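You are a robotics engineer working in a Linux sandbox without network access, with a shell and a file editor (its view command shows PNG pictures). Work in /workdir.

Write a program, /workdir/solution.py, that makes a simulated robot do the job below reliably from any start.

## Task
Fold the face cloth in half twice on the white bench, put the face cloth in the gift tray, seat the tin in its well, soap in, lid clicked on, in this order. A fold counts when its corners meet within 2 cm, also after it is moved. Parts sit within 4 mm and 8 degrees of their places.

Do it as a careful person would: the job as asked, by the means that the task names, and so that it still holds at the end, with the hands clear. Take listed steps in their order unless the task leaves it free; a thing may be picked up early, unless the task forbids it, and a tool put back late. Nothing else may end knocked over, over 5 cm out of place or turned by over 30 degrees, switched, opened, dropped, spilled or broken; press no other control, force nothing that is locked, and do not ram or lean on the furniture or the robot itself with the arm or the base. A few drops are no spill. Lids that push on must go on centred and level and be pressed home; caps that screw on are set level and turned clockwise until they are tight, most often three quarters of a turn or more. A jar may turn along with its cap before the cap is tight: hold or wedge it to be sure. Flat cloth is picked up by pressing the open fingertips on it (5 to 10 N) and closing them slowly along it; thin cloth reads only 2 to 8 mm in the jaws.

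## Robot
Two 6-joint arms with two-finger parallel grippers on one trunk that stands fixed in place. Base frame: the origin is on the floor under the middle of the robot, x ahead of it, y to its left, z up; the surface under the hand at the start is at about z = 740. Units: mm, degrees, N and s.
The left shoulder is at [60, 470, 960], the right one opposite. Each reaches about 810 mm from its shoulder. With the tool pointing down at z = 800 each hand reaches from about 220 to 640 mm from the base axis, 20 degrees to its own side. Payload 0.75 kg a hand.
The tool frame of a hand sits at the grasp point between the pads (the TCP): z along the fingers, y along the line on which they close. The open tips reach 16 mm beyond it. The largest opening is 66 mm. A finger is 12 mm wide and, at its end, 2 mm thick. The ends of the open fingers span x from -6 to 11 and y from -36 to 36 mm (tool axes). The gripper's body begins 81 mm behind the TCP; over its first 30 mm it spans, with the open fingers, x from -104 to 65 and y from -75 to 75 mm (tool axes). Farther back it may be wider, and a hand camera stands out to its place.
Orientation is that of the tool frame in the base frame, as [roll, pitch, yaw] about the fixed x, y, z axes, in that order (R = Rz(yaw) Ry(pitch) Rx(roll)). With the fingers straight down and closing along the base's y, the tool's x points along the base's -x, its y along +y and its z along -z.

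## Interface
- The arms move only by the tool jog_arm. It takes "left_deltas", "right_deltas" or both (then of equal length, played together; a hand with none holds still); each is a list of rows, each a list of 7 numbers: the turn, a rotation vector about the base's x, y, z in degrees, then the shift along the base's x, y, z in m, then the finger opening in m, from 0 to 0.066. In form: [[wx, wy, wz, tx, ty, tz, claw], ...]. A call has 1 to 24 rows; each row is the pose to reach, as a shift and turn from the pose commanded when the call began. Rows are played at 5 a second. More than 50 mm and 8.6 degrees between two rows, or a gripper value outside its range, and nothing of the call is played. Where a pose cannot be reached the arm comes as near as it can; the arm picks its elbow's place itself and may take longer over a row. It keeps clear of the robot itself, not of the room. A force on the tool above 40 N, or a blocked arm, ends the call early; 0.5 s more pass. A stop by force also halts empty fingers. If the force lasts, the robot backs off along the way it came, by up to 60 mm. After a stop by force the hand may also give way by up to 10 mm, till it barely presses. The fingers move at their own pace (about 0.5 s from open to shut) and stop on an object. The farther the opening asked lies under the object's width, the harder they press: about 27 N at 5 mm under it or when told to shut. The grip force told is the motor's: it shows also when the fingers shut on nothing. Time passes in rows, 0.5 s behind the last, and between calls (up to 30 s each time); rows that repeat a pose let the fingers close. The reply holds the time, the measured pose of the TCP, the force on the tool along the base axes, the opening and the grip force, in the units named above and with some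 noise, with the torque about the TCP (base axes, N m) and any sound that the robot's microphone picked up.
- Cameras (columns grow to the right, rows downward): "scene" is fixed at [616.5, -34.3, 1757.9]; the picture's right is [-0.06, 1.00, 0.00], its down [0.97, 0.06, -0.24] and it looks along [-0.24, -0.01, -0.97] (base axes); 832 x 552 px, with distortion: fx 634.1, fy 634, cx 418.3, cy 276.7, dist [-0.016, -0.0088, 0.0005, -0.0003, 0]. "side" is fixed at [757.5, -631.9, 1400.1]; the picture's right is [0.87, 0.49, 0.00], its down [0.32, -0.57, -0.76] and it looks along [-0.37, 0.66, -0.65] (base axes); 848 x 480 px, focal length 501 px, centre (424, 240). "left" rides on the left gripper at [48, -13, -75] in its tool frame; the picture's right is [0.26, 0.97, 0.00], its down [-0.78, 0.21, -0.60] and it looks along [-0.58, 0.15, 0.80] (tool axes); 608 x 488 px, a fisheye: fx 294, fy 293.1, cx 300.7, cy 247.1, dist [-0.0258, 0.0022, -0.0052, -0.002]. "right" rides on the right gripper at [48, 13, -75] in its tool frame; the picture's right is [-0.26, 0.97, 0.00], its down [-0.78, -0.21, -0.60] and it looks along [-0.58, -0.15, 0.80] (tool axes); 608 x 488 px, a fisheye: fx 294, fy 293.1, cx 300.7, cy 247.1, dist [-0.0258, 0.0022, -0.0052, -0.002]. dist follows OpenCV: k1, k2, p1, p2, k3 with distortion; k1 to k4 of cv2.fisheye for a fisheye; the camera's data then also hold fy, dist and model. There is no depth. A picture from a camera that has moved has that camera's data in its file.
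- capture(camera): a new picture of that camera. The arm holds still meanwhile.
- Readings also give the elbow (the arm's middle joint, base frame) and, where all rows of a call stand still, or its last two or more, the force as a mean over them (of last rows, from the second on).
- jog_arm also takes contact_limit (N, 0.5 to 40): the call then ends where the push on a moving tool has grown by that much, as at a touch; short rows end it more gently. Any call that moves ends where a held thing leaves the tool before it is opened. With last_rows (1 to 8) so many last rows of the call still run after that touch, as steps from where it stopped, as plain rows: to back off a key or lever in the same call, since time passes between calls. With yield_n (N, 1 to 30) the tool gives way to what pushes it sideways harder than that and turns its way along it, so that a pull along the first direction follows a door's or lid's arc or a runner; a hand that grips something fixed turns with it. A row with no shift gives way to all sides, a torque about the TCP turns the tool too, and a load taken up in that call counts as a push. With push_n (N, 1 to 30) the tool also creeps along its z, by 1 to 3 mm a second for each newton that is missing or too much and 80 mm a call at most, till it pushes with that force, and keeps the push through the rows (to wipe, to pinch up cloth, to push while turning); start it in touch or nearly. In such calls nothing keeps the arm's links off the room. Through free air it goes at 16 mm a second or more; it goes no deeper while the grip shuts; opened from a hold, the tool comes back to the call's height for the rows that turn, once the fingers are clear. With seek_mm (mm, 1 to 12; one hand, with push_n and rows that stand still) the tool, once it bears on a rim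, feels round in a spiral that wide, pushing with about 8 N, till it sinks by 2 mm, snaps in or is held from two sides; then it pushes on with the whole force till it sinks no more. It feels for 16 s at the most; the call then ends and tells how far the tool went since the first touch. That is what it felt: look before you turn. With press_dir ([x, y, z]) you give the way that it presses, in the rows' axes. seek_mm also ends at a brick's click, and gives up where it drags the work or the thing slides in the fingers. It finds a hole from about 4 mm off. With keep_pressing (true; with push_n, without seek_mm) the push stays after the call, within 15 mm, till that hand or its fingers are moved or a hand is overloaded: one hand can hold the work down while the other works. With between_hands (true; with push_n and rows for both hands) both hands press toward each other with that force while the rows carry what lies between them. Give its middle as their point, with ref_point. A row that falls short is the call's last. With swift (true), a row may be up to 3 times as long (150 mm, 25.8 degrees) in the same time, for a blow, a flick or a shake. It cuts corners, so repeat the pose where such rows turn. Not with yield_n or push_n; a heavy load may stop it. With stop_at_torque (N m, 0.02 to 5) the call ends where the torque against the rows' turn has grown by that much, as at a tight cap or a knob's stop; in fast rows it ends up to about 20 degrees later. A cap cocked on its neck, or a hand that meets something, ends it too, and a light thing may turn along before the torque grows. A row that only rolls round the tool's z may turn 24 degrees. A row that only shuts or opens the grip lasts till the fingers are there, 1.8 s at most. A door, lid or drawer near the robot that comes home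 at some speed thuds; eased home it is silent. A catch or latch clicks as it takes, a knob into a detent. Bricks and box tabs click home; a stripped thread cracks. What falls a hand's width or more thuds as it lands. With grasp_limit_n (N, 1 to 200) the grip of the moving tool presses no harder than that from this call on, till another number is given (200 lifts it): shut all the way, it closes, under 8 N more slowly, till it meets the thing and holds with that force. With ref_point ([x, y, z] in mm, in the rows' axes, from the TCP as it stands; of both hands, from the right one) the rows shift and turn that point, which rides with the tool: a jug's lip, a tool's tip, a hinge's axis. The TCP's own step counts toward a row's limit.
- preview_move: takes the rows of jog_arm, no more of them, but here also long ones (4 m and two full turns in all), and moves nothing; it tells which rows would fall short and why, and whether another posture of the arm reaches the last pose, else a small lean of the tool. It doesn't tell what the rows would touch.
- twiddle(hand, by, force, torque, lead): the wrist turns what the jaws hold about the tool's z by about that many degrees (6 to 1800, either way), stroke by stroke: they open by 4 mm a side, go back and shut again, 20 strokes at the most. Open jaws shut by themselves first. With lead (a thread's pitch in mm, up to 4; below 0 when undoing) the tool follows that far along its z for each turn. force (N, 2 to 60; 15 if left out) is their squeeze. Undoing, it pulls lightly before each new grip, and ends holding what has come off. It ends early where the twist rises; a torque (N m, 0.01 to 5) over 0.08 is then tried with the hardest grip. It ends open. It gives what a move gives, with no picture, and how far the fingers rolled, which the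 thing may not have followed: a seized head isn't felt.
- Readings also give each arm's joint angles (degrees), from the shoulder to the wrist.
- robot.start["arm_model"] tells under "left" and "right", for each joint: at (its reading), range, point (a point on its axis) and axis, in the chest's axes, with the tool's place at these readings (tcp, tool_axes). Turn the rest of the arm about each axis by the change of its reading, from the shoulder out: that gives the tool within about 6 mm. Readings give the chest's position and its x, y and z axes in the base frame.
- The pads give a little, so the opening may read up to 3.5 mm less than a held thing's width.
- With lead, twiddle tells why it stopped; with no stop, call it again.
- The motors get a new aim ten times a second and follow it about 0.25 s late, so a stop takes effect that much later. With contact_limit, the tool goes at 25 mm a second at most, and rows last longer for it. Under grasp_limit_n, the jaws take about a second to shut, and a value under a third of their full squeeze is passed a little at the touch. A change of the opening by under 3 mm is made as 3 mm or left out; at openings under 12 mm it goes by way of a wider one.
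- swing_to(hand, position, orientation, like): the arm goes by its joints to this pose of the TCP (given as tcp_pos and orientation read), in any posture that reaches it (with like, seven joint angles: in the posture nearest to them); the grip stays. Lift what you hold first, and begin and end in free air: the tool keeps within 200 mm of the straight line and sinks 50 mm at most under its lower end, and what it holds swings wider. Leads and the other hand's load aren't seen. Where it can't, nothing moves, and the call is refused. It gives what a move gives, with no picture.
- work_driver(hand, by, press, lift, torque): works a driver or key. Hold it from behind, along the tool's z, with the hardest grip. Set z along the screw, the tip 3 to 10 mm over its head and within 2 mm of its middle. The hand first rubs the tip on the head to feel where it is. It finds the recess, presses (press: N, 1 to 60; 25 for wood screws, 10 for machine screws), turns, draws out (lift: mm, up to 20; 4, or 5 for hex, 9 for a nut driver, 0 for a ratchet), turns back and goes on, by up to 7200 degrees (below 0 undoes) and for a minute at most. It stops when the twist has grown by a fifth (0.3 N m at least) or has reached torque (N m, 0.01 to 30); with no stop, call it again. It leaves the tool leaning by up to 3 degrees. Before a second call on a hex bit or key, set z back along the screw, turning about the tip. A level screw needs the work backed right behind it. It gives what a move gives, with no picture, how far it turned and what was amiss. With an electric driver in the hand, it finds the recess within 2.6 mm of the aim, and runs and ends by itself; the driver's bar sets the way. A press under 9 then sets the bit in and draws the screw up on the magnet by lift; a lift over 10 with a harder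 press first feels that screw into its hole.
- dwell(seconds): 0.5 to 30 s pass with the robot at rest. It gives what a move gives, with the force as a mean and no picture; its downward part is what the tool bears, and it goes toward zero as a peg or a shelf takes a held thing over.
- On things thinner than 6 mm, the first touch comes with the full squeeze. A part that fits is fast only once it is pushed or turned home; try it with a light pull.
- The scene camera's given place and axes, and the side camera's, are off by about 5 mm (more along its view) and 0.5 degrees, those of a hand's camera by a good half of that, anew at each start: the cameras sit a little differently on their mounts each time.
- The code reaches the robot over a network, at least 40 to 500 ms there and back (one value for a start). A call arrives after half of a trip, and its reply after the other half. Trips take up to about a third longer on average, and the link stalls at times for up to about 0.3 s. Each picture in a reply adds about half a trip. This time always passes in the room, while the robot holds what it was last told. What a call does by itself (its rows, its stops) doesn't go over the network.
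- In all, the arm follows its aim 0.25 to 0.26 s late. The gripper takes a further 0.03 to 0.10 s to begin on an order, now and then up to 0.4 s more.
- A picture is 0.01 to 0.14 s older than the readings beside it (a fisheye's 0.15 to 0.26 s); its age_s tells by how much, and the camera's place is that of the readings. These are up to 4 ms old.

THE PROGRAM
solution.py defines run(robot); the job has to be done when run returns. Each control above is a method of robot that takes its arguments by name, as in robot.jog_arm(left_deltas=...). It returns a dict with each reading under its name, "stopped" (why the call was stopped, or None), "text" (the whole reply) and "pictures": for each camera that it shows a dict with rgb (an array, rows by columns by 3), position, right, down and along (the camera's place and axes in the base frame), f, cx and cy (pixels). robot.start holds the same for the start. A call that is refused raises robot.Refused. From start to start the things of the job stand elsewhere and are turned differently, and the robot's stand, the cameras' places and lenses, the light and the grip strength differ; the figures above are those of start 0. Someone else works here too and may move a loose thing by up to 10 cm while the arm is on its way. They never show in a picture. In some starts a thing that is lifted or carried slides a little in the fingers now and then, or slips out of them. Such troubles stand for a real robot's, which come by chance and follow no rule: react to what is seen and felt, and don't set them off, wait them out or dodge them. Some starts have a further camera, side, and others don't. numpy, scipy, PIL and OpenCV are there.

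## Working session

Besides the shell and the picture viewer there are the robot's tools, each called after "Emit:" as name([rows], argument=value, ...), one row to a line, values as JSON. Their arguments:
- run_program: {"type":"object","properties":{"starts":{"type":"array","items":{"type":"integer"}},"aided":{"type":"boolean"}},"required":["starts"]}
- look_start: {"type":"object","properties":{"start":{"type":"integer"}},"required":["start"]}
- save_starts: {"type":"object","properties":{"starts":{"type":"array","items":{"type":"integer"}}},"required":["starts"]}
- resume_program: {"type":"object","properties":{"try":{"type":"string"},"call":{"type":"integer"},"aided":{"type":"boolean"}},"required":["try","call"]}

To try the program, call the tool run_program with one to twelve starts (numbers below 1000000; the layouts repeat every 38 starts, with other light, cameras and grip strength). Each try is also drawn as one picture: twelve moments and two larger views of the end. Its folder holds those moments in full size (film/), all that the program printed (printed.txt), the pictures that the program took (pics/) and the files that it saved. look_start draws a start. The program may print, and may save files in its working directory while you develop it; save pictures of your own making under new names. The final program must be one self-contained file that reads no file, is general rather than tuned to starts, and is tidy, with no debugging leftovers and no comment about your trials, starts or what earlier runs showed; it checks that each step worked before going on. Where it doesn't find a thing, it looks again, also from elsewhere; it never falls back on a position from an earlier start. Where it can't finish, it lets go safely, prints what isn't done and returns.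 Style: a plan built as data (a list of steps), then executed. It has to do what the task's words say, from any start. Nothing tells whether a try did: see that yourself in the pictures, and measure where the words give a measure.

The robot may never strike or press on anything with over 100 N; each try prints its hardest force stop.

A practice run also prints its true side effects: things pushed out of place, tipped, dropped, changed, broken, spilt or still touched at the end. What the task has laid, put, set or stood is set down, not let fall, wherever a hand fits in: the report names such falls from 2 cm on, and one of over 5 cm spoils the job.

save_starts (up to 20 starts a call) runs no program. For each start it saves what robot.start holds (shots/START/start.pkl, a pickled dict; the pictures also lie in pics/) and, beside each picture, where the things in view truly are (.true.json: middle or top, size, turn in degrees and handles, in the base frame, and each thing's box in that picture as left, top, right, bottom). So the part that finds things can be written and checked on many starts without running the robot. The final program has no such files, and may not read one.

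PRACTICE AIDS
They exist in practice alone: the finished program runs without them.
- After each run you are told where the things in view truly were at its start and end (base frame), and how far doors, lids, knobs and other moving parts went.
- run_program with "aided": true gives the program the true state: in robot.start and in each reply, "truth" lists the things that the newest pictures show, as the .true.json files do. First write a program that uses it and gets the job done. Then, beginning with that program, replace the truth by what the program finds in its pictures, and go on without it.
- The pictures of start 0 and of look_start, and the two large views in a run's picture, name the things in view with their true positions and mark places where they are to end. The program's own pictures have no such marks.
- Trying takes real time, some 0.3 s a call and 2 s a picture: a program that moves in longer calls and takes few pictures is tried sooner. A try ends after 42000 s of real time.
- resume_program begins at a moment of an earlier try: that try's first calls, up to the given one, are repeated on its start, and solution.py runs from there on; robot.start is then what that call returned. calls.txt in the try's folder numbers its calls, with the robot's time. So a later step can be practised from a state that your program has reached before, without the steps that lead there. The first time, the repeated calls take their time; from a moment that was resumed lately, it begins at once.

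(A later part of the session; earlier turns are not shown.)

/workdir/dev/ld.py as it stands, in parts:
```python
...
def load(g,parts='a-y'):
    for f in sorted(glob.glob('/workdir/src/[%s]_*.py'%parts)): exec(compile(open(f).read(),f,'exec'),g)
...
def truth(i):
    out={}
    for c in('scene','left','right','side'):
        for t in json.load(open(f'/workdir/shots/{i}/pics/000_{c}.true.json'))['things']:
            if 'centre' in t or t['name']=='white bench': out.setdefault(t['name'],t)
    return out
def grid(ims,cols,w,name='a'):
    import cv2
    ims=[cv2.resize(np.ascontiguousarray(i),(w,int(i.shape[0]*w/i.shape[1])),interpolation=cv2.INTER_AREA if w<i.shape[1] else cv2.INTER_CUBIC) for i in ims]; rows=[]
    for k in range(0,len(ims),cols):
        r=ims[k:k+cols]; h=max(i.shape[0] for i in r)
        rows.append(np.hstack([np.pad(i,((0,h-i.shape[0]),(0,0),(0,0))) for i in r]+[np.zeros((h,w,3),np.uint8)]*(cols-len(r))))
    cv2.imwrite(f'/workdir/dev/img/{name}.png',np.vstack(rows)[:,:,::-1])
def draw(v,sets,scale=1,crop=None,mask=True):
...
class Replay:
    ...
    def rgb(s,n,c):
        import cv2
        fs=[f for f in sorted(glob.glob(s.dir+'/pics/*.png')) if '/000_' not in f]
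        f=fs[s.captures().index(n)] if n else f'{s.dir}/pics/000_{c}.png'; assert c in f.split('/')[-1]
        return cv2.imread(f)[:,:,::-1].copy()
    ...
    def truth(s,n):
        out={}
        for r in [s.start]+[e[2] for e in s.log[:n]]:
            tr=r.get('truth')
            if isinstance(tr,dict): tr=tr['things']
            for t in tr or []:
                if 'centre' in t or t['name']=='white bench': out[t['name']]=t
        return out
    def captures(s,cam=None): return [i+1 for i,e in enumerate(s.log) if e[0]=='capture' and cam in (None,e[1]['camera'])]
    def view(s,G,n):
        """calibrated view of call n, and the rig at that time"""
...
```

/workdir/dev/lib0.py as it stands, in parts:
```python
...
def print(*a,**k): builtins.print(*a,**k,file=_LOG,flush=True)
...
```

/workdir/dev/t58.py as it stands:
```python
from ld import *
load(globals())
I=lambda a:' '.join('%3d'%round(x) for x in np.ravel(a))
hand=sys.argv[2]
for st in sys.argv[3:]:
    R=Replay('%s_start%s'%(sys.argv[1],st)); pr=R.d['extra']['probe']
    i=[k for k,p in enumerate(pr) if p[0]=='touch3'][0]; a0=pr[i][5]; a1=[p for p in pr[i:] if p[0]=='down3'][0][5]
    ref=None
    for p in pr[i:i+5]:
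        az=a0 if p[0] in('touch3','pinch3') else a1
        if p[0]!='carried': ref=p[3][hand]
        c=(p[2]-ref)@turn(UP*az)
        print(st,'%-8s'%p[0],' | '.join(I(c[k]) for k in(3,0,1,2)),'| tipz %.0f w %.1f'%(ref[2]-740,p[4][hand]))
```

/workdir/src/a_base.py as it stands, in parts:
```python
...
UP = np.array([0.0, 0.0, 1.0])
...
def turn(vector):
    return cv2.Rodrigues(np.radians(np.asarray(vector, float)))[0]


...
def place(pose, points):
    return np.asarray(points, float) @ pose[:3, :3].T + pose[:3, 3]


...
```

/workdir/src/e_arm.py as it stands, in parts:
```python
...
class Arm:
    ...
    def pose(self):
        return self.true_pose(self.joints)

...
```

Emit:
run_program(starts=[38,39,40,41,42,43,44,45,46,47,48,49], aided=true)

```text
start 38: the program ran to its end; ended at 316 s after 171 calls; force stops 0; side effects: none; picture: runs/027_start38/film.png
truly, at the start (base frame, mm): face cloth middle [528.0, -172.0, 743.0], its own corners [[333.0, -66.0, 743.0], [420.0, -355.0, 743.0], [712.0, -274.0, 743.0], [626.0, 15.0, 743.0]], 100% lying open; white bench top [680.0, 190.0, 740.0], turned -90.0 degrees; gift tray top [572.0, 247.0, 745.0], turned -95.0 degrees; gift tray middle [569.0, 210.0, 754.0], turned -95.0 degrees; soap tin middle [330.0, 313.0, 760.0], turned -129.0 degrees; round soap middle [366.0, 205.0, 758.0], turned 90.0 degrees; soap tin lid middle [318.0, 130.0, 752.0], turned -172.0 degrees; tin board middle [366.0, 205.0, 743.0], turned -90.0 degrees; folded yellow t-shirt middle [504.0, 556.0, 775.0], turned -89.0 degrees; folded yellow t-shirt middle [521.0, 561.0, 755.0], turned -91.0 degrees; shirt board middle [510.0, 560.0, 743.0], turned -90.0 degrees
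truly, at the end (base frame, mm): face cloth middle [572.0, 244.0, 763.0], its own corners [[517.0, 325.0, 752.0], [509.0, 316.0, 753.0], [513.0, 316.0, 770.0], [494.0, 300.0, 748.0]], 25% lying open; white bench top [680.0, 190.0, 740.0], turned -90.0 degrees; gift tray top [571.0, 248.0, 745.0], turned -95.0 degrees; gift tray middle [568.0, 211.0, 754.0], turned -95.0 degrees; soap tin middle [556.0, 100.0, 759.0], turned -50.0 degrees; round soap middle [556.0, 102.0, 760.0], turned 154.0 degrees; soap tin lid middle [556.0, 100.0, 770.0], turned -75.0 degrees; folded yellow t-shirt middle [504.0, 556.0, 775.0], turned -89.0 degrees; folded yellow t-shirt middle [521.0, 561.0, 755.0], turned -91.0 degrees; shirt board middle [510.0, 560.0, 743.0], turned -90.0 degrees; tin board middle [366.0, 205.0, 743.0], turned -90.0 degrees
f11 c32 e33

start 39: the program ran to its end; ended at 328 s after 175 calls; force stops 0; side effects: none; picture: runs/027_start39/film.png
truly, at the start (base frame, mm): face cloth middle [504.0, -229.0, 743.0], its own corners [[309.0, -124.0, 743.0], [396.0, -413.0, 743.0], [689.0, -330.0, 743.0], [601.0, -41.0, 743.0]], 100% lying open; white bench top [630.0, 140.0, 740.0], turned -90.0 degrees; gift tray top [532.0, 207.0, 745.0], turned -90.0 degrees; gift tray middle [532.0, 169.0, 754.0], turned -90.0 degrees; soap tin middle [289.0, 269.0, 760.0], turned 101.0 degrees; round soap middle [316.0, 155.0, 758.0], turned 90.0 degrees; soap tin lid middle [293.0, 33.0, 752.0], turned 10.0 degrees; tin board middle [316.0, 155.0, 743.0], turned -90.0 degrees
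truly, at the end (base frame, mm): face cloth middle [552.0, 201.0, 760.0], its own corners [[471.0, 275.0, 756.0], [468.0, 272.0, 760.0], [482.0, 267.0, 777.0], [503.0, 274.0, 748.0]], 27% lying open; white bench top [630.0, 140.0, 740.0], turned -90.0 degrees; gift tray top [531.0, 208.0, 745.0], turned -90.0 degrees; gift tray middle [531.0, 171.0, 754.0], turned -90.0 degrees; soap tin middle [530.0, 59.0, 759.0], turned 162.0 degrees; round soap middle [530.0, 60.0, 760.0], turned 140.0 degrees; soap tin lid middle [530.0, 59.0, 770.0], turned 37.0 degrees; folded yellow t-shirt middle [454.0, 506.0, 775.0], turned -89.0 degrees; folded yellow t-shirt middle [471.0, 511.0, 755.0], turned -91.0 degrees; shirt board middle [460.0, 510.0, 743.0], turned -90.0 degrees; tin board middle [316.0, 155.0, 743.0], turned -90.0 degrees
f18 c35 e35

start 40: the program ran to its end; ended at 903 s after 506 calls; force stops 0; side effects: none; picture: runs/027_start40/film.png
truly, at the start (base frame, mm): face cloth middle [535.0, -55.0, 743.0], its own corners [[354.0, 73.0, 743.0], [406.0, -224.0, 743.0], [706.0, -178.0, 743.0], [654.0, 119.0, 743.0]], 100% lying open; white bench top [680.0, 290.0, 740.0], turned -90.0 degrees; gift tray top [560.0, 337.0, 745.0], turned -95.0 degrees; gift tray middle [557.0, 300.0, 754.0], turned -95.0 degrees; soap tin middle [366.0, 395.0, 760.0], turned 90.0 degrees; round soap middle [366.0, 305.0, 758.0], turned 90.0 degrees; soap tin lid middle [340.0, 192.0, 752.0], turned 126.0 degrees; tin board middle [366.0, 305.0, 743.0], turned -90.0 degrees
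truly, at the end (base frame, mm): face cloth middle [569.0, 312.0, 764.0], its own corners [[509.0, 430.0, 749.0], [654.0, 215.0, 777.0], [645.0, 216.0, 764.0], [505.0, 416.0, 748.0]], 31% lying open; white bench top [680.0, 290.0, 740.0], turned -90.0 degrees; gift tray top [561.0, 353.0, 745.0], turned -96.0 degrees; gift tray middle [557.0, 315.0, 754.0], turned -96.0 degrees; soap tin middle [545.0, 203.0, 759.0], turned -30.0 degrees; round soap middle [465.0, 224.0, 767.0], turned 158.0 degrees; soap tin lid middle [545.0, 203.0, 770.0], turned -153.0 degrees; tin board middle [366.0, 306.0, 743.0], turned -90.0 degrees; folded yellow t-shirt middle [504.0, 656.0, 775.0], turned -89.0 degrees; folded yellow t-shirt middle [521.0, 661.0, 755.0], turned -91.0 degrees; shirt board middle [510.0, 660.0, 743.0], turned -90.0 degrees
f12 c260 lay the cloth in the tray: the result is not right
FAILED lay the cloth in the tray
seat the tin in its well: the result is not right
seat the tin in its well: the tin was not found
seat the tin in its well: the tin was not found
seat the tin in its well: the tin was not found
seat the tin in its well: the tin was not found
FAILED seat the tin in its well
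put the soap in the tin: the soap has moved
put the soap in the tin: the soap could not be centred
put the soap in the tin: the soap could not be centred
put the soap in the tin: move stopped: stopped in row 6 (left hand): the held thing left the tool; the commanded pose is now the measured one
put the soap in the tin: the soap could not be centred
FAILED put the soap in the tin
set the lid on the tin: the lid could not be centred
set the lid on the tin: the lid could not be centred
set the lid on the tin: the lid could not be centred
set the lid on the tin: the lid could not be centred
click the lid on: the result is not right
e259

start 41: the program ran to its end; ended at 465 s after 247 calls; force stops 0; side effects: none; picture: runs/027_start41/film.png
truly, at the start (base frame, mm): face cloth middle [547.0, -192.0, 743.0], its own corners [[358.0, -77.0, 743.0], [430.0, -370.0, 743.0], [726.0, -303.0, 743.0], [654.0, -10.0, 743.0]], 100% lying open; white bench top [680.0, 190.0, 740.0], turned -90.0 degrees; gift tray top [585.0, 233.0, 745.0], turned -105.0 degrees; gift tray middle [576.0, 197.0, 754.0], turned -105.0 degrees; soap tin middle [311.0, 336.0, 758.0], turned 29.0 degrees; round soap middle [366.0, 205.0, 758.0], turned 90.0 degrees; soap tin lid middle [332.0, 109.0, 752.0], turned -157.0 degrees; tin board middle [366.0, 205.0, 743.0], turned -90.0 degrees
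truly, at the end (base frame, mm): face cloth middle [582.0, 225.0, 762.0], its own corners [[531.0, 314.0, 753.0], [527.0, 308.0, 760.0], [538.0, 304.0, 768.0], [523.0, 298.0, 748.0]], 25% lying open; white bench top [680.0, 190.0, 740.0], turned -90.0 degrees; gift tray top [585.0, 233.0, 745.0], turned -105.0 degrees; gift tray middle [575.0, 197.0, 754.0], turned -105.0 degrees; soap tin middle [546.0, 89.0, 759.0], turned 105.0 degrees; round soap middle [545.0, 91.0, 760.0], turned 43.0 degrees; soap tin lid middle [546.0, 89.0, 770.0], turned -93.0 degrees; folded yellow t-shirt middle [504.0, 556.0, 775.0], turned -89.0 degrees; folded yellow t-shirt middle [521.0, 561.0, 755.0], turned -91.0 degrees; shirt board middle [510.0, 560.0, 743.0], turned -90.0 degrees; tin board middle [366.0, 205.0, 743.0], turned -90.0 degrees
f12 c17 put the soap in the tin: move stopped: stopped in row 3 (left hand): the held thing left the tool; the commanded pose is now the measured one
e17

start 42: the program ran to its end; ended at 333 s after 174 calls; force stops 0; side effects: none; picture: runs/027_start42/film.png
truly, at the start (base frame, mm): face cloth middle [502.0, -126.0, 743.0], its own corners [[343.0, 29.0, 743.0], [348.0, -273.0, 743.0], [651.0, -275.0, 743.0], [647.0, 27.0, 743.0]], 100% lying open; white bench top [680.0, 290.0, 740.0], turned -90.0 degrees; gift tray top [565.0, 348.0, 745.0], turned -90.0 degrees; gift tray middle [564.0, 311.0, 754.0], turned -90.0 degrees; soap tin middle [352.0, 421.0, 760.0], turned 68.0 degrees; round soap middle [366.0, 305.0, 758.0], turned 90.0 degrees; soap tin lid middle [331.0, 190.0, 752.0], turned 15.0 degrees; tin board middle [366.0, 305.0, 743.0], turned -90.0 degrees; folded yellow t-shirt middle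 [504.0, 656.0, 775.0], turned -89.0 degrees; folded yellow t-shirt middle [521.0, 661.0, 755.0], turned -91.0 degrees; shirt board middle [510.0, 660.0, 743.0], turned -90.0 degrees
truly, at the end (base frame, mm): face cloth middle [563.0, 345.0, 760.0], its own corners [[498.0, 423.0, 757.0], [488.0, 412.0, 757.0], [499.0, 413.0, 773.0], [491.0, 406.0, 748.0]], 26% lying open; white bench top [680.0, 290.0, 740.0], turned -90.0 degrees; gift tray top [563.0, 350.0, 745.0], turned -91.0 degrees; gift tray middle [562.0, 312.0, 754.0], turned -91.0 degrees; soap tin middle [560.0, 201.0, 759.0], turned 123.0 degrees; round soap middle [561.0, 201.0, 760.0], turned 41.0 degrees; soap tin lid middle [560.0, 201.0, 770.0], turned 113.0 degrees; tin board middle [366.0, 305.0, 743.0], turned -90.0 degrees; folded yellow t-shirt middle [504.0, 656.0, 775.0], turned -89.0 degrees; folded yellow t-shirt middle [521.0, 661.0, 755.0], turned -91.0 degrees; shirt board middle [510.0, 660.0, 743.0], turned -90.0 degrees
f14 c17 e18

start 43: the program ran to its end; ended at 456 s after 250 calls; force stops 0; side effects: none; picture: runs/027_start43/film.png
truly, at the start (base frame, mm): face cloth middle [569.0, -114.0, 743.0], its own corners [[411.0, 41.0, 743.0], [414.0, -261.0, 743.0], [718.0, -263.0, 743.0], [714.0, 39.0, 743.0]], 100% lying open; white bench top [730.0, 290.0, 740.0], turned -90.0 degrees; gift tray top [622.0, 327.0, 745.0], turned -88.0 degrees; gift tray middle [623.0, 289.0, 754.0], turned -88.0 degrees; soap tin middle [409.0, 383.0, 760.0], turned 87.0 degrees; round soap middle [404.0, 293.0, 758.0], turned 87.0 degrees; soap tin lid middle [399.0, 203.0, 752.0], turned 87.0 degrees; tin board middle [404.0, 293.0, 743.0], turned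 -93.0 degrees; folded yellow t-shirt middle [554.0, 656.0, 775.0], turned -89.0 degrees; folded yellow t-shirt middle [571.0, 661.0, 755.0], turned -91.0 degrees; shirt board middle [560.0, 660.0, 743.0], turned -90.0 degrees
truly, at the end (base frame, mm): face cloth middle [601.0, 295.0, 766.0], its own corners [[554.0, 410.0, 748.0], [577.0, 407.0, 778.0], [613.0, 232.0, 793.0], [664.0, 229.0, 781.0]], 28% lying open; white bench top [730.0, 290.0, 740.0], turned -90.0 degrees; gift tray top [622.0, 329.0, 745.0], turned -88.0 degrees; gift tray middle [623.0, 292.0, 754.0], turned -88.0 degrees; soap tin middle [625.0, 180.0, 759.0], turned 138.0 degrees; round soap middle [625.0, 180.0, 760.0], turned 149.0 degrees; soap tin lid middle [625.0, 180.0, 770.0], turned 158.0 degrees; tin board middle [404.0, 292.0, 743.0], turned -93.0 degrees; folded yellow t-shirt middle [554.0, 656.0, 775.0], turned -89.0 degrees; folded yellow t-shirt middle [571.0, 661.0, 755.0], turned -91.0 degrees; shirt board middle [560.0, 660.0, 743.0], turned -90.0 degrees
f10 c234 lay the cloth in the tray: the result is not right
FAILED lay the cloth in the tray
put the soap in the tin: the soap has moved
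set the lid on the tin: the lid does not go over the rim
e211

start 44: the program ran to its end; ended at 593 s after 330 calls; force stops 0; side effects: none; picture: runs/027_start44/film.png
truly, at the start (base frame, mm): face cloth middle [519.0, -187.0, 743.0], its own corners [[384.0, -12.0, 743.0], [345.0, -311.0, 743.0], [646.0, -355.0, 743.0], [684.0, -56.0, 743.0]], 100% lying open; white bench top [680.0, 190.0, 740.0], turned -90.0 degrees; gift tray top [579.0, 236.0, 745.0], turned -94.0 degrees; gift tray middle [577.0, 199.0, 754.0], turned -94.0 degrees; soap tin middle [333.0, 311.0, 760.0], turned 63.0 degrees; round soap middle [366.0, 205.0, 758.0], turned 90.0 degrees; soap tin lid middle [315.0, 105.0, 751.0], turned 104.0 degrees; tin board middle [366.0, 205.0, 743.0], turned -90.0 degrees
truly, at the end (base frame, mm): face cloth middle [545.0, 210.0, 768.0], its own corners [[662.0, 289.0, 751.0], [530.0, 106.0, 766.0], [535.0, 103.0, 758.0], [649.0, 290.0, 748.0]], 29% lying open; white bench top [680.0, 190.0, 740.0], turned -90.0 degrees; gift tray top [579.0, 262.0, 745.0], turned -94.0 degrees; gift tray middle [576.0, 224.0, 754.0], turned -94.0 degrees; soap tin middle [567.0, 113.0, 759.0], turned 140.0 degrees; round soap middle [566.0, 113.0, 760.0], turned 154.0 degrees; soap tin lid middle [567.0, 113.0, 770.0], turned -163.0 degrees; folded yellow t-shirt middle [504.0, 556.0, 775.0], turned -89.0 degrees; folded yellow t-shirt middle [521.0, 561.0, 755.0], turned -91.0 degrees; shirt board middle [510.0, 560.0, 743.0], turned -90.0 degrees; tin board middle [366.0, 205.0, 743.0], turned -90.0 degrees
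f12 c248 lay the cloth in the tray: the result is not right
FAILED lay the cloth in the tray
seat the tin in its well: the tin could not be centred
seat the tin in its well: the tin could not be centred
set the lid on the tin: the lid could not be centred
set the lid on the tin: the lid could not be centred
e225

start 45: the program ran to its end; ended at 350 s after 208 calls; force stops 0; side effects: none; picture: runs/027_start45/film.png
truly, at the start (base frame, mm): face cloth middle [561.0, -174.0, 743.0], its own corners [[403.0, -19.0, 743.0], [406.0, -321.0, 743.0], [710.0, -323.0, 743.0], [706.0, -21.0, 743.0]], 100% lying open; white bench top [680.0, 190.0, 740.0], turned -90.0 degrees; gift tray top [570.0, 228.0, 745.0], turned -99.0 degrees; gift tray middle [564.0, 191.0, 754.0], turned -99.0 degrees; soap tin middle [363.0, 273.0, 760.0], turned 89.0 degrees; round soap middle [361.0, 183.0, 758.0], turned 89.0 degrees; soap tin lid middle [316.0, 55.0, 750.0], turned -169.0 degrees; tin board middle [361.0, 183.0, 743.0], turned -91.0 degrees
truly, at the end (base frame, mm): face cloth middle [581.0, 202.0, 765.0], its own corners [[526.0, 303.0, 753.0], [518.0, 299.0, 765.0], [569.0, 282.0, 769.0], [604.0, 272.0, 748.0]], 26% lying open; white bench top [680.0, 190.0, 740.0], turned -90.0 degrees; gift tray top [570.0, 228.0, 745.0], turned -99.0 degrees; gift tray middle [563.0, 191.0, 754.0], turned -99.0 degrees; soap tin middle [544.0, 81.0, 759.0], turned 20.0 degrees; round soap middle [543.0, 81.0, 760.0], turned 45.0 degrees; soap tin lid middle [544.0, 81.0, 770.0], turned -168.0 degrees; folded yellow t-shirt middle [504.0, 556.0, 775.0], turned -89.0 degrees; folded yellow t-shirt middle [521.0, 561.0, 755.0], turned -91.0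 degrees; shirt board middle [510.0, 560.0, 743.0], turned -90.0 degrees; tin board middle [361.0, 183.0, 743.0], turned -91.0 degrees
f13 c90 lay the cloth in the tray: the result is not right
FAILED lay the cloth in the tray
put the soap in the tin: move stopped: stopped in row 1 (left hand): the held thing left the tool; the commanded pose is now the measured one
put the soap in the tin: move stopped: stopped in row 3 (left hand): the held thing left the tool; the commanded pose is now the measured one
e90

start 46: the program ran to its end; ended at 333 s after 179 calls; force stops 0; side effects: none; picture: runs/027_start46/film.png
truly, at the start (base frame, mm): face cloth middle [515.0, -216.0, 743.0], its own corners [[352.0, -65.0, 743.0], [365.0, -367.0, 743.0], [668.0, -360.0, 743.0], [656.0, -59.0, 743.0]], 100% lying open; white bench top [680.0, 190.0, 740.0], turned -90.0 degrees; gift tray top [564.0, 229.0, 745.0], turned -83.0 degrees; gift tray middle [569.0, 191.0, 754.0], turned -83.0 degrees; soap tin middle [286.0, 289.0, 756.0], turned -81.0 degrees; round soap middle [351.0, 195.0, 758.0], turned 90.0 degrees; soap tin lid middle [317.0, 109.0, 752.0], turned -119.0 degrees; tin board middle [351.0, 195.0, 743.0], turned -90.0 degrees; folded yellow t-shirt middle [503.0, 556.0, 775.0], turned -89.0 degrees; folded yellow t-shirt middle [520.0, 561.0, 755.0], turned -91.0 degrees; shirt board middle [510.0, 560.0, 743.0], turned -90.0 degrees
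truly, at the end (base frame, mm): face cloth middle [563.0, 228.0, 762.0], its own corners [[500.0, 297.0, 748.0], [490.0, 296.0, 754.0], [501.0, 307.0, 759.0], [491.0, 277.0, 748.0]], 26% lying open; white bench top [680.0, 190.0, 740.0], turned -90.0 degrees; gift tray top [564.0, 229.0, 745.0], turned -83.0 degrees; gift tray middle [569.0, 192.0, 754.0], turned -83.0 degrees; soap tin middle [582.0, 82.0, 759.0], turned 25.0 degrees; round soap middle [580.0, 81.0, 760.0], turned 161.0 degrees; soap tin lid middle [582.0, 82.0, 770.0], turned -38.0 degrees; folded yellow t-shirt middle [503.0, 556.0, 775.0], turned -89.0 degrees; folded yellow t-shirt middle [520.0, 561.0, 755.0], turned -91.0 degrees; shirt board middle [510.0, 560.0, 743.0], turned -90.0 degrees; tin board middle [351.0, 195.0, 743.0], turned -90.0 degrees
f10 c31 e31

start 47: the program ran to its end; ended at 347 s after 185 calls; force stops 0; side effects: none; picture: runs/027_start47/film.png
truly, at the start (base frame, mm): face cloth middle [456.0, -69.0, 743.0], its own corners [[299.0, 87.0, 743.0], [300.0, -215.0, 743.0], [604.0, -219.0, 743.0], [602.0, 83.0, 743.0]], 100% lying open; white bench top [630.0, 290.0, 740.0], turned -90.0 degrees; gift tray top [520.0, 356.0, 745.0], turned -91.0 degrees; gift tray middle [519.0, 318.0, 754.0], turned -91.0 degrees; soap tin middle [289.0, 445.0, 759.0], turned -29.0 degrees; round soap middle [316.0, 305.0, 758.0], turned 90.0 degrees; soap tin lid middle [274.0, 185.0, 751.0], turned -123.0 degrees; tin board middle [316.0, 305.0, 743.0], turned -90.0 degrees; folded yellow t-shirt middle [453.0, 656.0, 775.0], turned -89.0 degrees; folded yellow t-shirt middle [470.0, 661.0, 755.0], turned -91.0 degrees; shirt board middle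 [460.0, 660.0, 743.0], turned -90.0 degrees
truly, at the end (base frame, mm): face cloth middle [528.0, 353.0, 761.0], its own corners [[469.0, 432.0, 750.0], [470.0, 434.0, 756.0], [480.0, 435.0, 760.0], [450.0, 408.0, 753.0]], 25% lying open; white bench top [630.0, 290.0, 740.0], turned -90.0 degrees; gift tray top [520.0, 356.0, 745.0], turned -91.0 degrees; gift tray middle [519.0, 319.0, 754.0], turned -91.0 degrees; soap tin middle [516.0, 206.0, 759.0], turned 4.0 degrees; round soap middle [515.0, 206.0, 760.0], turned 171.0 degrees; soap tin lid middle [516.0, 206.0, 770.0], turned -19.0 degrees; folded yellow t-shirt middle [453.0, 656.0, 775.0], turned -89.0 degrees; tin board middle [316.0, 305.0, 743.0], turned -90.0 degrees; folded yellow t-shirt middle [470.0, 661.0, 755.0], turned -91.0 degrees; shirt board middle [460.0, 660.0, 743.0], turned -90.0 degrees
f21 c40 e40

start 48: the program ran to its end; ended at 396 s after 232 calls; force stops 0; side effects: none; picture: runs/027_start48/film.png
truly, at the start (base frame, mm): face cloth middle [541.0, -204.0, 743.0], its own corners [[408.0, -27.0, 743.0], [366.0, -326.0, 743.0], [665.0, -374.0, 743.0], [707.0, -75.0, 743.0]], 100% lying open; white bench top [680.0, 190.0, 740.0], turned -90.0 degrees; gift tray top [573.0, 240.0, 745.0], turned -90.0 degrees; gift tray middle [573.0, 202.0, 754.0], turned -90.0 degrees; soap tin middle [324.0, 330.0, 760.0], turned 124.0 degrees; round soap middle [366.0, 205.0, 758.0], turned 90.0 degrees; soap tin lid middle [343.0, 114.0, 752.0], turned -164.0 degrees; tin board middle [366.0, 205.0, 743.0], turned -90.0 degrees
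truly, at the end (base frame, mm): face cloth middle [570.0, 245.0, 759.0], its own corners [[522.0, 361.0, 790.0], [502.0, 298.0, 760.0], [693.0, 155.0, 780.0], [508.0, 361.0, 772.0]], 38% lying open; white bench top [680.0, 190.0, 740.0], turned -90.0 degrees; gift tray top [571.0, 241.0, 745.0], turned -91.0 degrees; gift tray middle [571.0, 204.0, 754.0], turned -91.0 degrees; soap tin middle [568.0, 92.0, 759.0], turned -158.0 degrees; round soap middle [566.0, 93.0, 760.0], turned 156.0 degrees; soap tin lid middle [568.0, 92.0, 770.0], turned -88.0 degrees; folded yellow t-shirt middle [504.0, 556.0, 775.0], turned -89.0 degrees; folded yellow t-shirt middle [521.0, 561.0, 755.0], turned -91.0 degrees; shirt board middle [510.0, 560.0, 743.0], turned -90.0 degrees; tin board middle [365.0, 206.0, 743.0], turned -90.0 degrees
f14 c276 lay the cloth in the tray: the result is not right
FAILED lay the cloth in the tray
e276

start 49: the program ran to its end; ended at 322 s after 182 calls; force stops 0; side effects: none; picture: runs/027_start49/film.png
truly, at the start (base frame, mm): face cloth middle [516.0, -167.0, 743.0], its own corners [[356.0, -14.0, 743.0], [363.0, -316.0, 743.0], [667.0, -314.0, 743.0], [659.0, -12.0, 743.0]], 100% lying open; white bench top [680.0, 190.0, 740.0], turned -90.0 degrees; gift tray top [556.0, 244.0, 745.0], turned -86.0 degrees; gift tray middle [558.0, 207.0, 754.0], turned -86.0 degrees; soap tin middle [325.0, 339.0, 760.0], turned -92.0 degrees; round soap middle [366.0, 205.0, 758.0], turned 90.0 degrees; soap tin lid middle [366.0, 115.0, 752.0], turned 90.0 degrees; tin board middle [366.0, 205.0, 743.0], turned -90.0 degrees; folded yellow t-shirt middle [504.0, 556.0, 775.0], turned -89.0 degrees; folded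 yellow t-shirt middle [521.0, 561.0, 755.0], turned -91.0 degrees; shirt board middle [510.0, 560.0, 743.0], turned -90.0 degrees
truly, at the end (base frame, mm): face cloth middle [554.0, 218.0, 765.0], its own corners [[490.0, 303.0, 753.0], [485.0, 309.0, 766.0], [524.0, 302.0, 774.0], [621.0, 294.0, 748.0]], 27% lying open; white bench top [680.0, 190.0, 740.0], turned -90.0 degrees; gift tray top [555.0, 244.0, 745.0], turned -86.0 degrees; gift tray middle [558.0, 207.0, 754.0], turned -86.0 degrees; soap tin middle [565.0, 96.0, 759.0], turned -42.0 degrees; round soap middle [565.0, 95.0, 760.0], turned 155.0 degrees; soap tin lid middle [565.0, 96.0, 770.0], turned 143.0 degrees; folded yellow t-shirt middle [504.0, 556.0, 775.0], turned -89.0 degrees; folded yellow t-shirt middle [521.0, 561.0, 755.0], turned -91.0 degrees; shirt board middle [510.0, 560.0, 743.0], turned -90.0 degrees; tin board middle [366.0, 205.0, 743.0], turned -90.0 degrees
f22 c136 lay the cloth in the tray: the result is not right
FAILED lay the cloth in the tray
e136
```

```bash
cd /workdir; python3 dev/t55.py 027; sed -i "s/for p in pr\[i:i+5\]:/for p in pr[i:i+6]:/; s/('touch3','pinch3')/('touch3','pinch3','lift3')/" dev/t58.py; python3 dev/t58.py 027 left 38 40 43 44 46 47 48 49
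```

```text
cyc st|skew lean roll|seen-mean|c3-tip|mean-tip|z touch,pinch|drift|w|d c3|d c0|d c1 (rel c2; along diag, left)|z 3012|spread
0|38|  0  16   0|  4  -1| 16  -5| 18  -1| 3.3  2.8| -1  -1| 7.8  4.3| -1  25| -1 -12| -2  -6|  3   7   8  25| 11  33
0|39|  5  20  -3|  4   4|  9 -14| 15  -3| 4.7  2.8| -3   0| 6.2  5.2| -6  -2| 10  11|  8   8|  3  11  15  32| 19  35
0|40|  0  16   0|  6   2| 10  -9| 12  -2| 3.7  3.4| -1  -2| 7.4  3.2|247   5|250 -17| -4 -20|  3   4  37  26| 12 260
0|41|  0  16   0|  7   1| 14  -4| 16   1| 2.4  1.8|  0   3| 8.4  7.0|  0  20|  4   1|  2   1|  3   8  15  23| 12  18
0|42|  0  16   0|  6   1| 17  -3| 17   2| 4.0  3.7|  0   3|33.1  7.8| -3  14| -1  -7|  0  -2|  3  12  12  28| 14  17
0|43| 10  18  -3|  5   2|  6  -8|  8  -3| 5.4  4.1| -2   6|37.3  3.8|-26 -36|200  -9|188 -32| 32   3  38  32| 10 234
0|44|  0  16   0|  6  -2| 12  -3| 11   2| 3.1  3.1| -1  -1| 8.4  3.9|235  13|239   5| -4 -27|  3   3  36  28| 12 248
0|45|  0  18   0|  6   3| 14  -3| 17  -1| 1.7  1.2|  0   5|43.4  6.2|-32 -25| 31  19| 32  25|  3   8  20  24| 13  91
0|46|  5  18  -2|  3   1| 15  -2| 20  -3| 4.4  2.9|  0   3|11.0  7.4| -7  24| -7   1| -5   8|  3   3   9  14| 11  32
0|47|  5  16  -3|  7   3|  6   9| 10  -1| 6.5  4.1| -2   4| 6.5  4.9|  1  19|  0  -6|  1  -2|  8   5  11  15| 21  40
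0|48|  0  16   0|  4   1|  7  -4| 13   0| 3.1  3.0| -1   2| 7.8  3.6|282  -6|265 -20|230  32| 27  45  15  35| 14 277
0|49|  0  16  -3|  7   3| 10 -14| 16  -3| 6.1  5.1|  0  -1| 9.0  5.5|-73 -40| 25  31| 28  18|  3   8  21  28| 23 137
38 touch3    15  -4   0 |  20   0   6 |  20   6  10 |  14  -3  20 | tipz 3 w 65.7
38 pinch3    14  -1   0 |  16  -3  16 |  17   4  14 |  11  -4  35 | tipz 3 w 7.8
38 lift3     14  -1  -2 |  15  -4  16 |  16   4  15 |   9  -3  35 | tipz 39 w 7.8
38 over3     12   1  -3 |  14  -2  17 |  13   2  15 |  -2   1  41 | tipz 256 w 4.3
38 down3     11   2  -4 |  15  -3  16 |  14   1  15 |   1   1  41 | tipz 27 w 4.3
38 carried   11  23 -19 |  15  -9 -15 |  14   2 -14 |  11   0   3 | tipz 27 w 66.0
40 touch3    10  -9  -1 |  17   1   5 |  10  -1  10 |  11  -1  19 | tipz 4 w 65.4
40 pinch3     6  -1  -1 |  19  -5   3 |   4   0  12 |   2   1  31 | tipz 3 w 7.4
40 lift3      6  -1  -3 |  18  -6   3 |   4   0  14 |  -6   1  41 | tipz 38 w 7.2
40 over3      3   0  -2 |  11   1  13 | -150  -4 -216 | -139  13 -228 | tipz 255 w 3.2
40 down3      3   1  -2 |  11   1  14 | -244 -15  16 | -239   5   6 | tipz 25 w 3.2
40 carried    7   2 -17 |  16  -9 -16 | -244 -15  17 | -239   5   6 | tipz 25 w 65.9
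43 touch3     6  -8  -2 |  12  -2   3 |  11   1   9 |   3  -3  18 | tipz 5 w 65.6
43 pinch3     7 -10  -1 |  16  -5   4 |  13  -3  10 |   5  -7  19 | tipz 4 w 37.3
43 lift3     27  -3 -47 |  12   3  12 |   2   0  23 | -19  -3  38 | tipz 50 w 4.2
43 over3    -121 -13 -222 |  13   5  13 | -14   0  24 | -97  34 -218 | tipz 256 w 3.8
43 down3    -218 -20  19 |  12   4  13 |  -3   0  26 | -195  21  19 | tipz 18 w 3.8
43 carried  -218 -20  19 |  14  13 -10 |   2  -6  25 | -195  21  19 | tipz 18 w 65.9
44 touch3    12  -3   0 |  15   2   6 |  12   9  11 |   6  -1  20 | tipz 3 w 66.1
44 pinch3    11   1   0 |  19   0   6 |   3   2  25 |   2  -2  28 | tipz 3 w 8.4
44 lift3     11   2  -1 |  19   0   6 |   3   1  24 |  -6   3  39 | tipz 36 w 8.4
44 over3     10   2   0 |  17   1   6 | -138  -4 -220 | -132   9 -233 | tipz 258 w 3.9
44 down3     10   1   1 |  17   1   7 | -232 -12  10 | -233   4   3 | tipz 29 w 3.9
44 carried    8  16 -21 |  16  13 -21 | -231 -13  12 | -233   4   4 | tipz 29 w 66.1
46 touch3    15  -2  -1 |  21   0   4 |  24   1  10 |  23 -17  10 | tipz 4 w 66.0
46 pinch3    13   5   0 |  22   2   3 |  23   2  12 |  20  -4   9 | tipz 3 w 11.0
46 lift3     13   5  -1 |  23   3   3 |  23   2  11 |  20  -3   9 | tipz 38 w 10.8
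46 over3     10   3  -1 |  20   5   7 |  22   0  11 |  18  -2   9 | tipz 258 w 7.4
46 down3      8  -2  -8 |  19   4   7 |  22   0  10 |  17  -3   8 | tipz 27 w 7.4
46 carried   10   5 -19 |  15 -17 -19 |  22 -10 -13 |  21 -25  -8 | tipz 27 w 66.0
47 touch3     6   9  -3 |  13   3   5 |  12  -3   9 |   6 -12  16 | tipz 6 w 65.3
47 pinch3     6   0  -1 |  14   2   9 |  11  -1  13 |   4  -1  20 | tipz 4 w 6.5
47 lift3      6   0   0 |  13   0   9 |  11  -1  12 |   4  -1  20 | tipz 42 w 6.1
47 over3      5   0   0 |  10   3   9 |   9   1  14 |   1   0  23 | tipz 258 w 4.9
47 down3      6   0  -1 |  10   3   9 |  10   0  14 |   1   0  24 | tipz 26 w 4.9
47 carried    9  10 -13 |  15 -21 -16 |  16 -23 -10 |   9 -30  -6 | tipz 26 w 65.7
48 touch3     7  -4   0 |  14   0   5 |  17   5  11 |  12  -1  19 | tipz 3 w 66.1
48 pinch3     4   4  -1 |  18   3   7 |  13   5  19 |  -8   6  47 | tipz 3 w 7.8
48 lift3      4   3   0 |  18   2   7 |  13   4  20 | -10   1  49 | tipz 38 w 7.8
48 over3      6   1   0 |  13   2  16 |   9   2  20 | -113 -31 -209 | tipz 255 w 3.6
48 down3      5   0   0 |  14  -1  16 |  10   0  21 | -223 -33   7 | tipz 30 w 3.6
48 carried   55 -41   2 |  46 -51  20 |  14   6 -10 | -221 -32  10 | tipz 30 w 66.1
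49 touch3    10 -14  -3 |  16  -7   1 |  22   6   2 |  17   4  16 | tipz 6 w 65.9
49 pinch3    10   2  -3 |  17  -4  10 |  18   4   1 |  15  -2  24 | tipz 5 w 9.0
49 lift3     23  -5 -39 |  16  -4  10 |  19   4   1 |  14   0  24 | tipz 42 w 8.6
49 over3      3 -59 -238 |  13  -1  11 |  14   2   4 | -33 -14  28 | tipz 258 w 5.5
49 down3    -98 -83 -10 |  14  -3  11 |  14   1   4 | -17 -23  11 | tipz 18 w 5.5
49 carried  -98 -83 -10 |   7  -4  -5 |  15  -5   8 | -19 -25  15 | tipz 18 w 65.9
```

```bash
cd /workdir; cat > dev/t63.py <<'E'
from ld import *
load(globals()); ims=[]
for st in sys.argv[2:]:
    R=Replay('%s_start%s'%(sys.argv[1],st)); g={}
    for p in R.d['extra']['probe']: g.setdefault(p[0],p)
    for t in('pinch3','lift3','down3','carried'):
        im=R.rgb(g[t][1],'left'); ims.append((255*(im/255.)**.7).astype(np.uint8)[20:480,70:530])
    n=[m for m in R.captures('scene') if m>g['carried'][1]][0]; v,_=R.view(globals(),n)
    ims.append(draw(v,[(g['carried'][2],(255,0,0))],3,(place(R.d['tray'],(-30,0,0)),85),False))
grid(ims,5,310)
E
python3 dev/t63.py 027 38 41 46 47
```

```text
(no output)
```

View /workdir/dev/img/a.png

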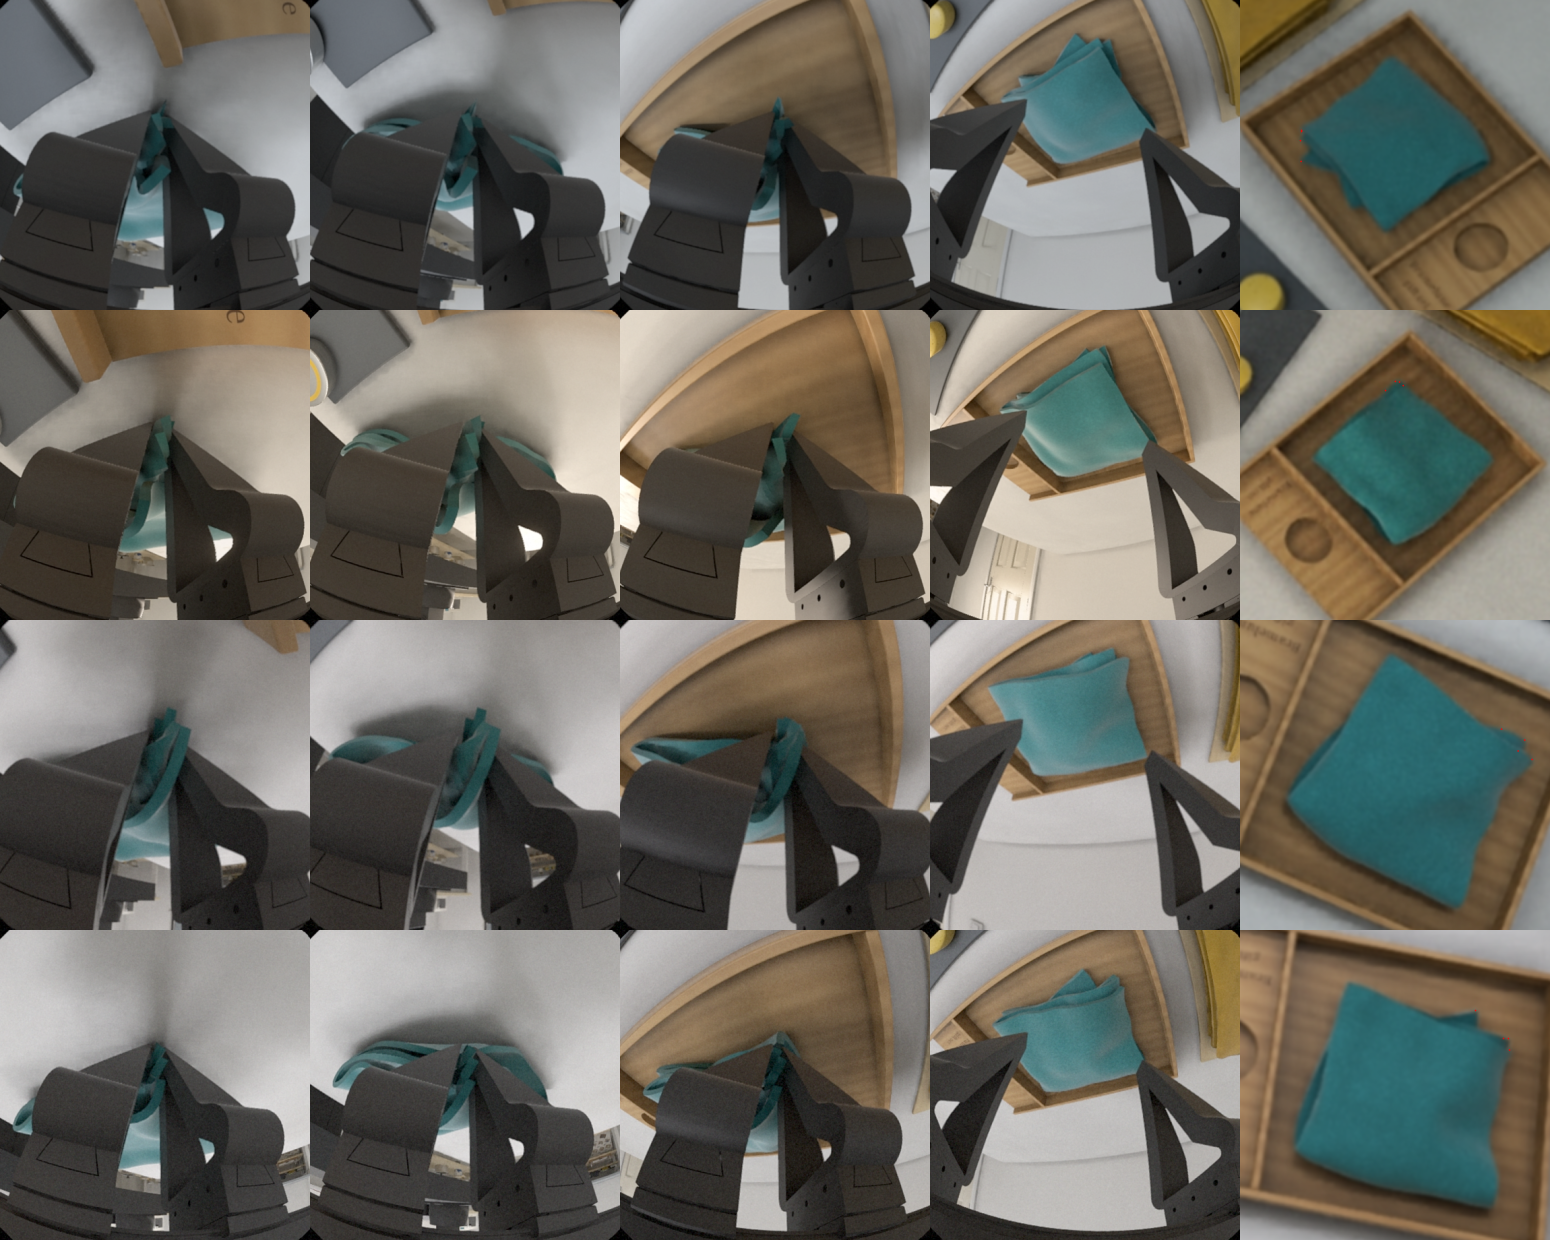

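```bash
cd /workdir; cat > dev/t64.py <<'E'
from ld import *
load(globals())
I=lambda a:' '.join('%4d'%round(x) for x in np.ravel(a))
for run,hand in (('025_start0','right'),('025_start5','right'),('025_start12','right'),('026_start0','left'),('026_start5','left'),('026_start9','left'),('026_start31','left'),('027_start46','left'),('027_start47','left')):
    R=Replay(run); g={}
    for p in R.d['extra']['probe']: g.setdefault(p[0],p)
    t=R.truth(g['over3'][1])['face cloth']; W=g['over3'][2].mean(0)-np.mean(t['own_corners'],0)
    for tag in('over3','down3'):
        p=g[tag]; t=R.truth(p[1])['face cloth']; v,rig=R.view(globals(),p[1]); a=rig.arms[hand]
        rot=turn(UP*g['down3'][5]); c=(np.array(t['corners']+[t['centre']])+W-p[3][hand])@rot
        print(run[2:],tag,'|'.join(I(x) for x in c[np.argsort(c[:,2])]),'axis',(a.pose[:3,2]@rot*57).round()[:2])
E
python3 dev/t64.py; grep -n -B8 -A3 "held thing" runs/027_start41/out.txt | cut -c1-250 | head -40
```

```text
5_start0 over3  -83   13 -132|  35   38  -69| -28   -1  -54|  -1   84  -50|  -1  -87  -46 axis [5. 0.]
5_start0 down3   18   -4    5| -66 -105    5| -81   94    8|-179    3   12| -79   -4   14 axis [5. 0.]
5_start5 over3 -122    4  -82| -11  -83  -41|  -9   71  -40| -45   -1  -32|  26    4   13 axis [15. -1.]
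5_start5 down3  -60  -97   -8|-173    2   -5| -75   -2    5| -62   89    8|  25   -4   12 axis [18.  0.]
5_start12 over3 -103    7 -109| -35  -53  -70|  24  -58  -55|   3   68  -44| -34    0  -41 axis [ 6. -0.]
5_start12 down3  -57  -90   -2| -50   94    4| -71    3   11|  26    0   16|-171   18   17 axis [8. 0.]
6_start0 over3 -112    6  -84| -68  -57  -61| -41    0  -25|  -7   75  -24|  29    0   13 axis [-12.  -9.]
6_start0 down3  -57  -97   -6| -73   -1    6|-174    9    8| -55   89   17|  25   -2   18 axis [-1. -1.]
6_start5 over3 -114   24  -88|   3  -51  -63| -13  -69  -47|   8   75  -44| -41    9  -32 axis [-18. -13.]
6_start5 down3  -68  -92   -3| -54   98    4| -74    6    5|-170   13   11|  27    2   12 axis [-1. -1.]
6_start9 over3 -101   13 -110| -54  -48  -82|   7   57  -70|  14  -67  -57| -37   -3  -49 axis [-18.  -2.]
6_start9 down3  -62   93    2| -59  -96    3|-174    8    4| -73   -2    4|  26   -2   15 axis [-21.  -0.]
6_start31 over3  -98  -14 -107|   6  -73  -64| -29   87  -58| -44   -3  -50|  20   -1   11 axis [ 1. -2.]
6_start31 down3  -54 -100    4|-168  -13    4| -84   93   11|  21   -1   11| -76   -5   13 axis [-1. -0.]
7_start46 over3  -90   24 -114| -62  -40 -105|  15  -74  -75| -31   -2  -55|  16   59  -50 axis [-16.  -5.]
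7_start46 down3  -76 -100  -10| -49   94   -9| -76    1   -2|-171   23    2|  22    0   10 axis [-18.  -3.]
7_start47 over3  -88    6 -146|  29   46  -90|  20  -82  -75| -28   -1  -70|  -6   79  -66 axis [-14.  -7.]
7_start47 down3  -71 -105  -18| -83   -6   -3|-182    4   -1| -69   86    6|  10    0   14 axis [-16.  -4.]
212-## spot soap true [366.6 202.4 758. ] tilt 0 in tray [  46.4 -203.9   30. ] tips-top [ 6.1  1.9 74.7] fit-true [0.3 2.7 1.5] tilt 0.0 sup 0.98 seen 1.00
213-145 jog_arm t 268.1  l n1 [368.5 204.2 842.4] F[2.1 0.1 2.3] w66.0 
214-146 jog_arm t 270.6  l n9 [364.8 205.8 794.1] F[ 0.9 -0.8  2.6] w66.0 
215-147 capture left
216-## hover soap true [366.6 202.4 758. ] tilt 0 in tray [  46.4 -203.9   30. ] tips-top [-0.4  2.8 10.2] fit-true [0.1 3.4 1.2] tilt 0.0 sup 0.95 seen 1.00
217-148 jog_arm t 272.7  l n5 [364.2 205.9 774.8] F[ 1.5 -1.9  2.7] w66.0 
218-149 jog_arm t 274.8 {'grasp_limit_n': 12.0} l n2 [364.2 205.8 773.6] F[ 2.8 -1.7  2.7] w42.0 
219-## gripped soap true [365.6 202.4 758. ] tilt 0 in tray [  46.6 -204.9   30. ] tips-top [  0.1   2.3 -10.1] fit-true [1.1 3.4 1.2] tilt 0.0 sup 1.00 seen 1.00
220:150 jog_arm t 276.7  l n3 [366.1 207.2 811.3] F[-1.3  0.8 -0.3] w17.0 stopped in row 3 (left hand): the held thing left the tool; the commanded pose is now the measured one
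221-151 jog_arm t 278.8  l n7 [365.2 204.6 785. ] F[-6.5  7.5 32. ] w0.2 
222-152 jog_arm t 280.2  l n3 [364.6 202.4 785. ] F[-8.4  6.4 27.4] w23.3 
223-153 jog_arm t 285.0  l n20 [329.1 486.2 950.1] F[-0.3 -0.7 -4.3] w24.2 
```

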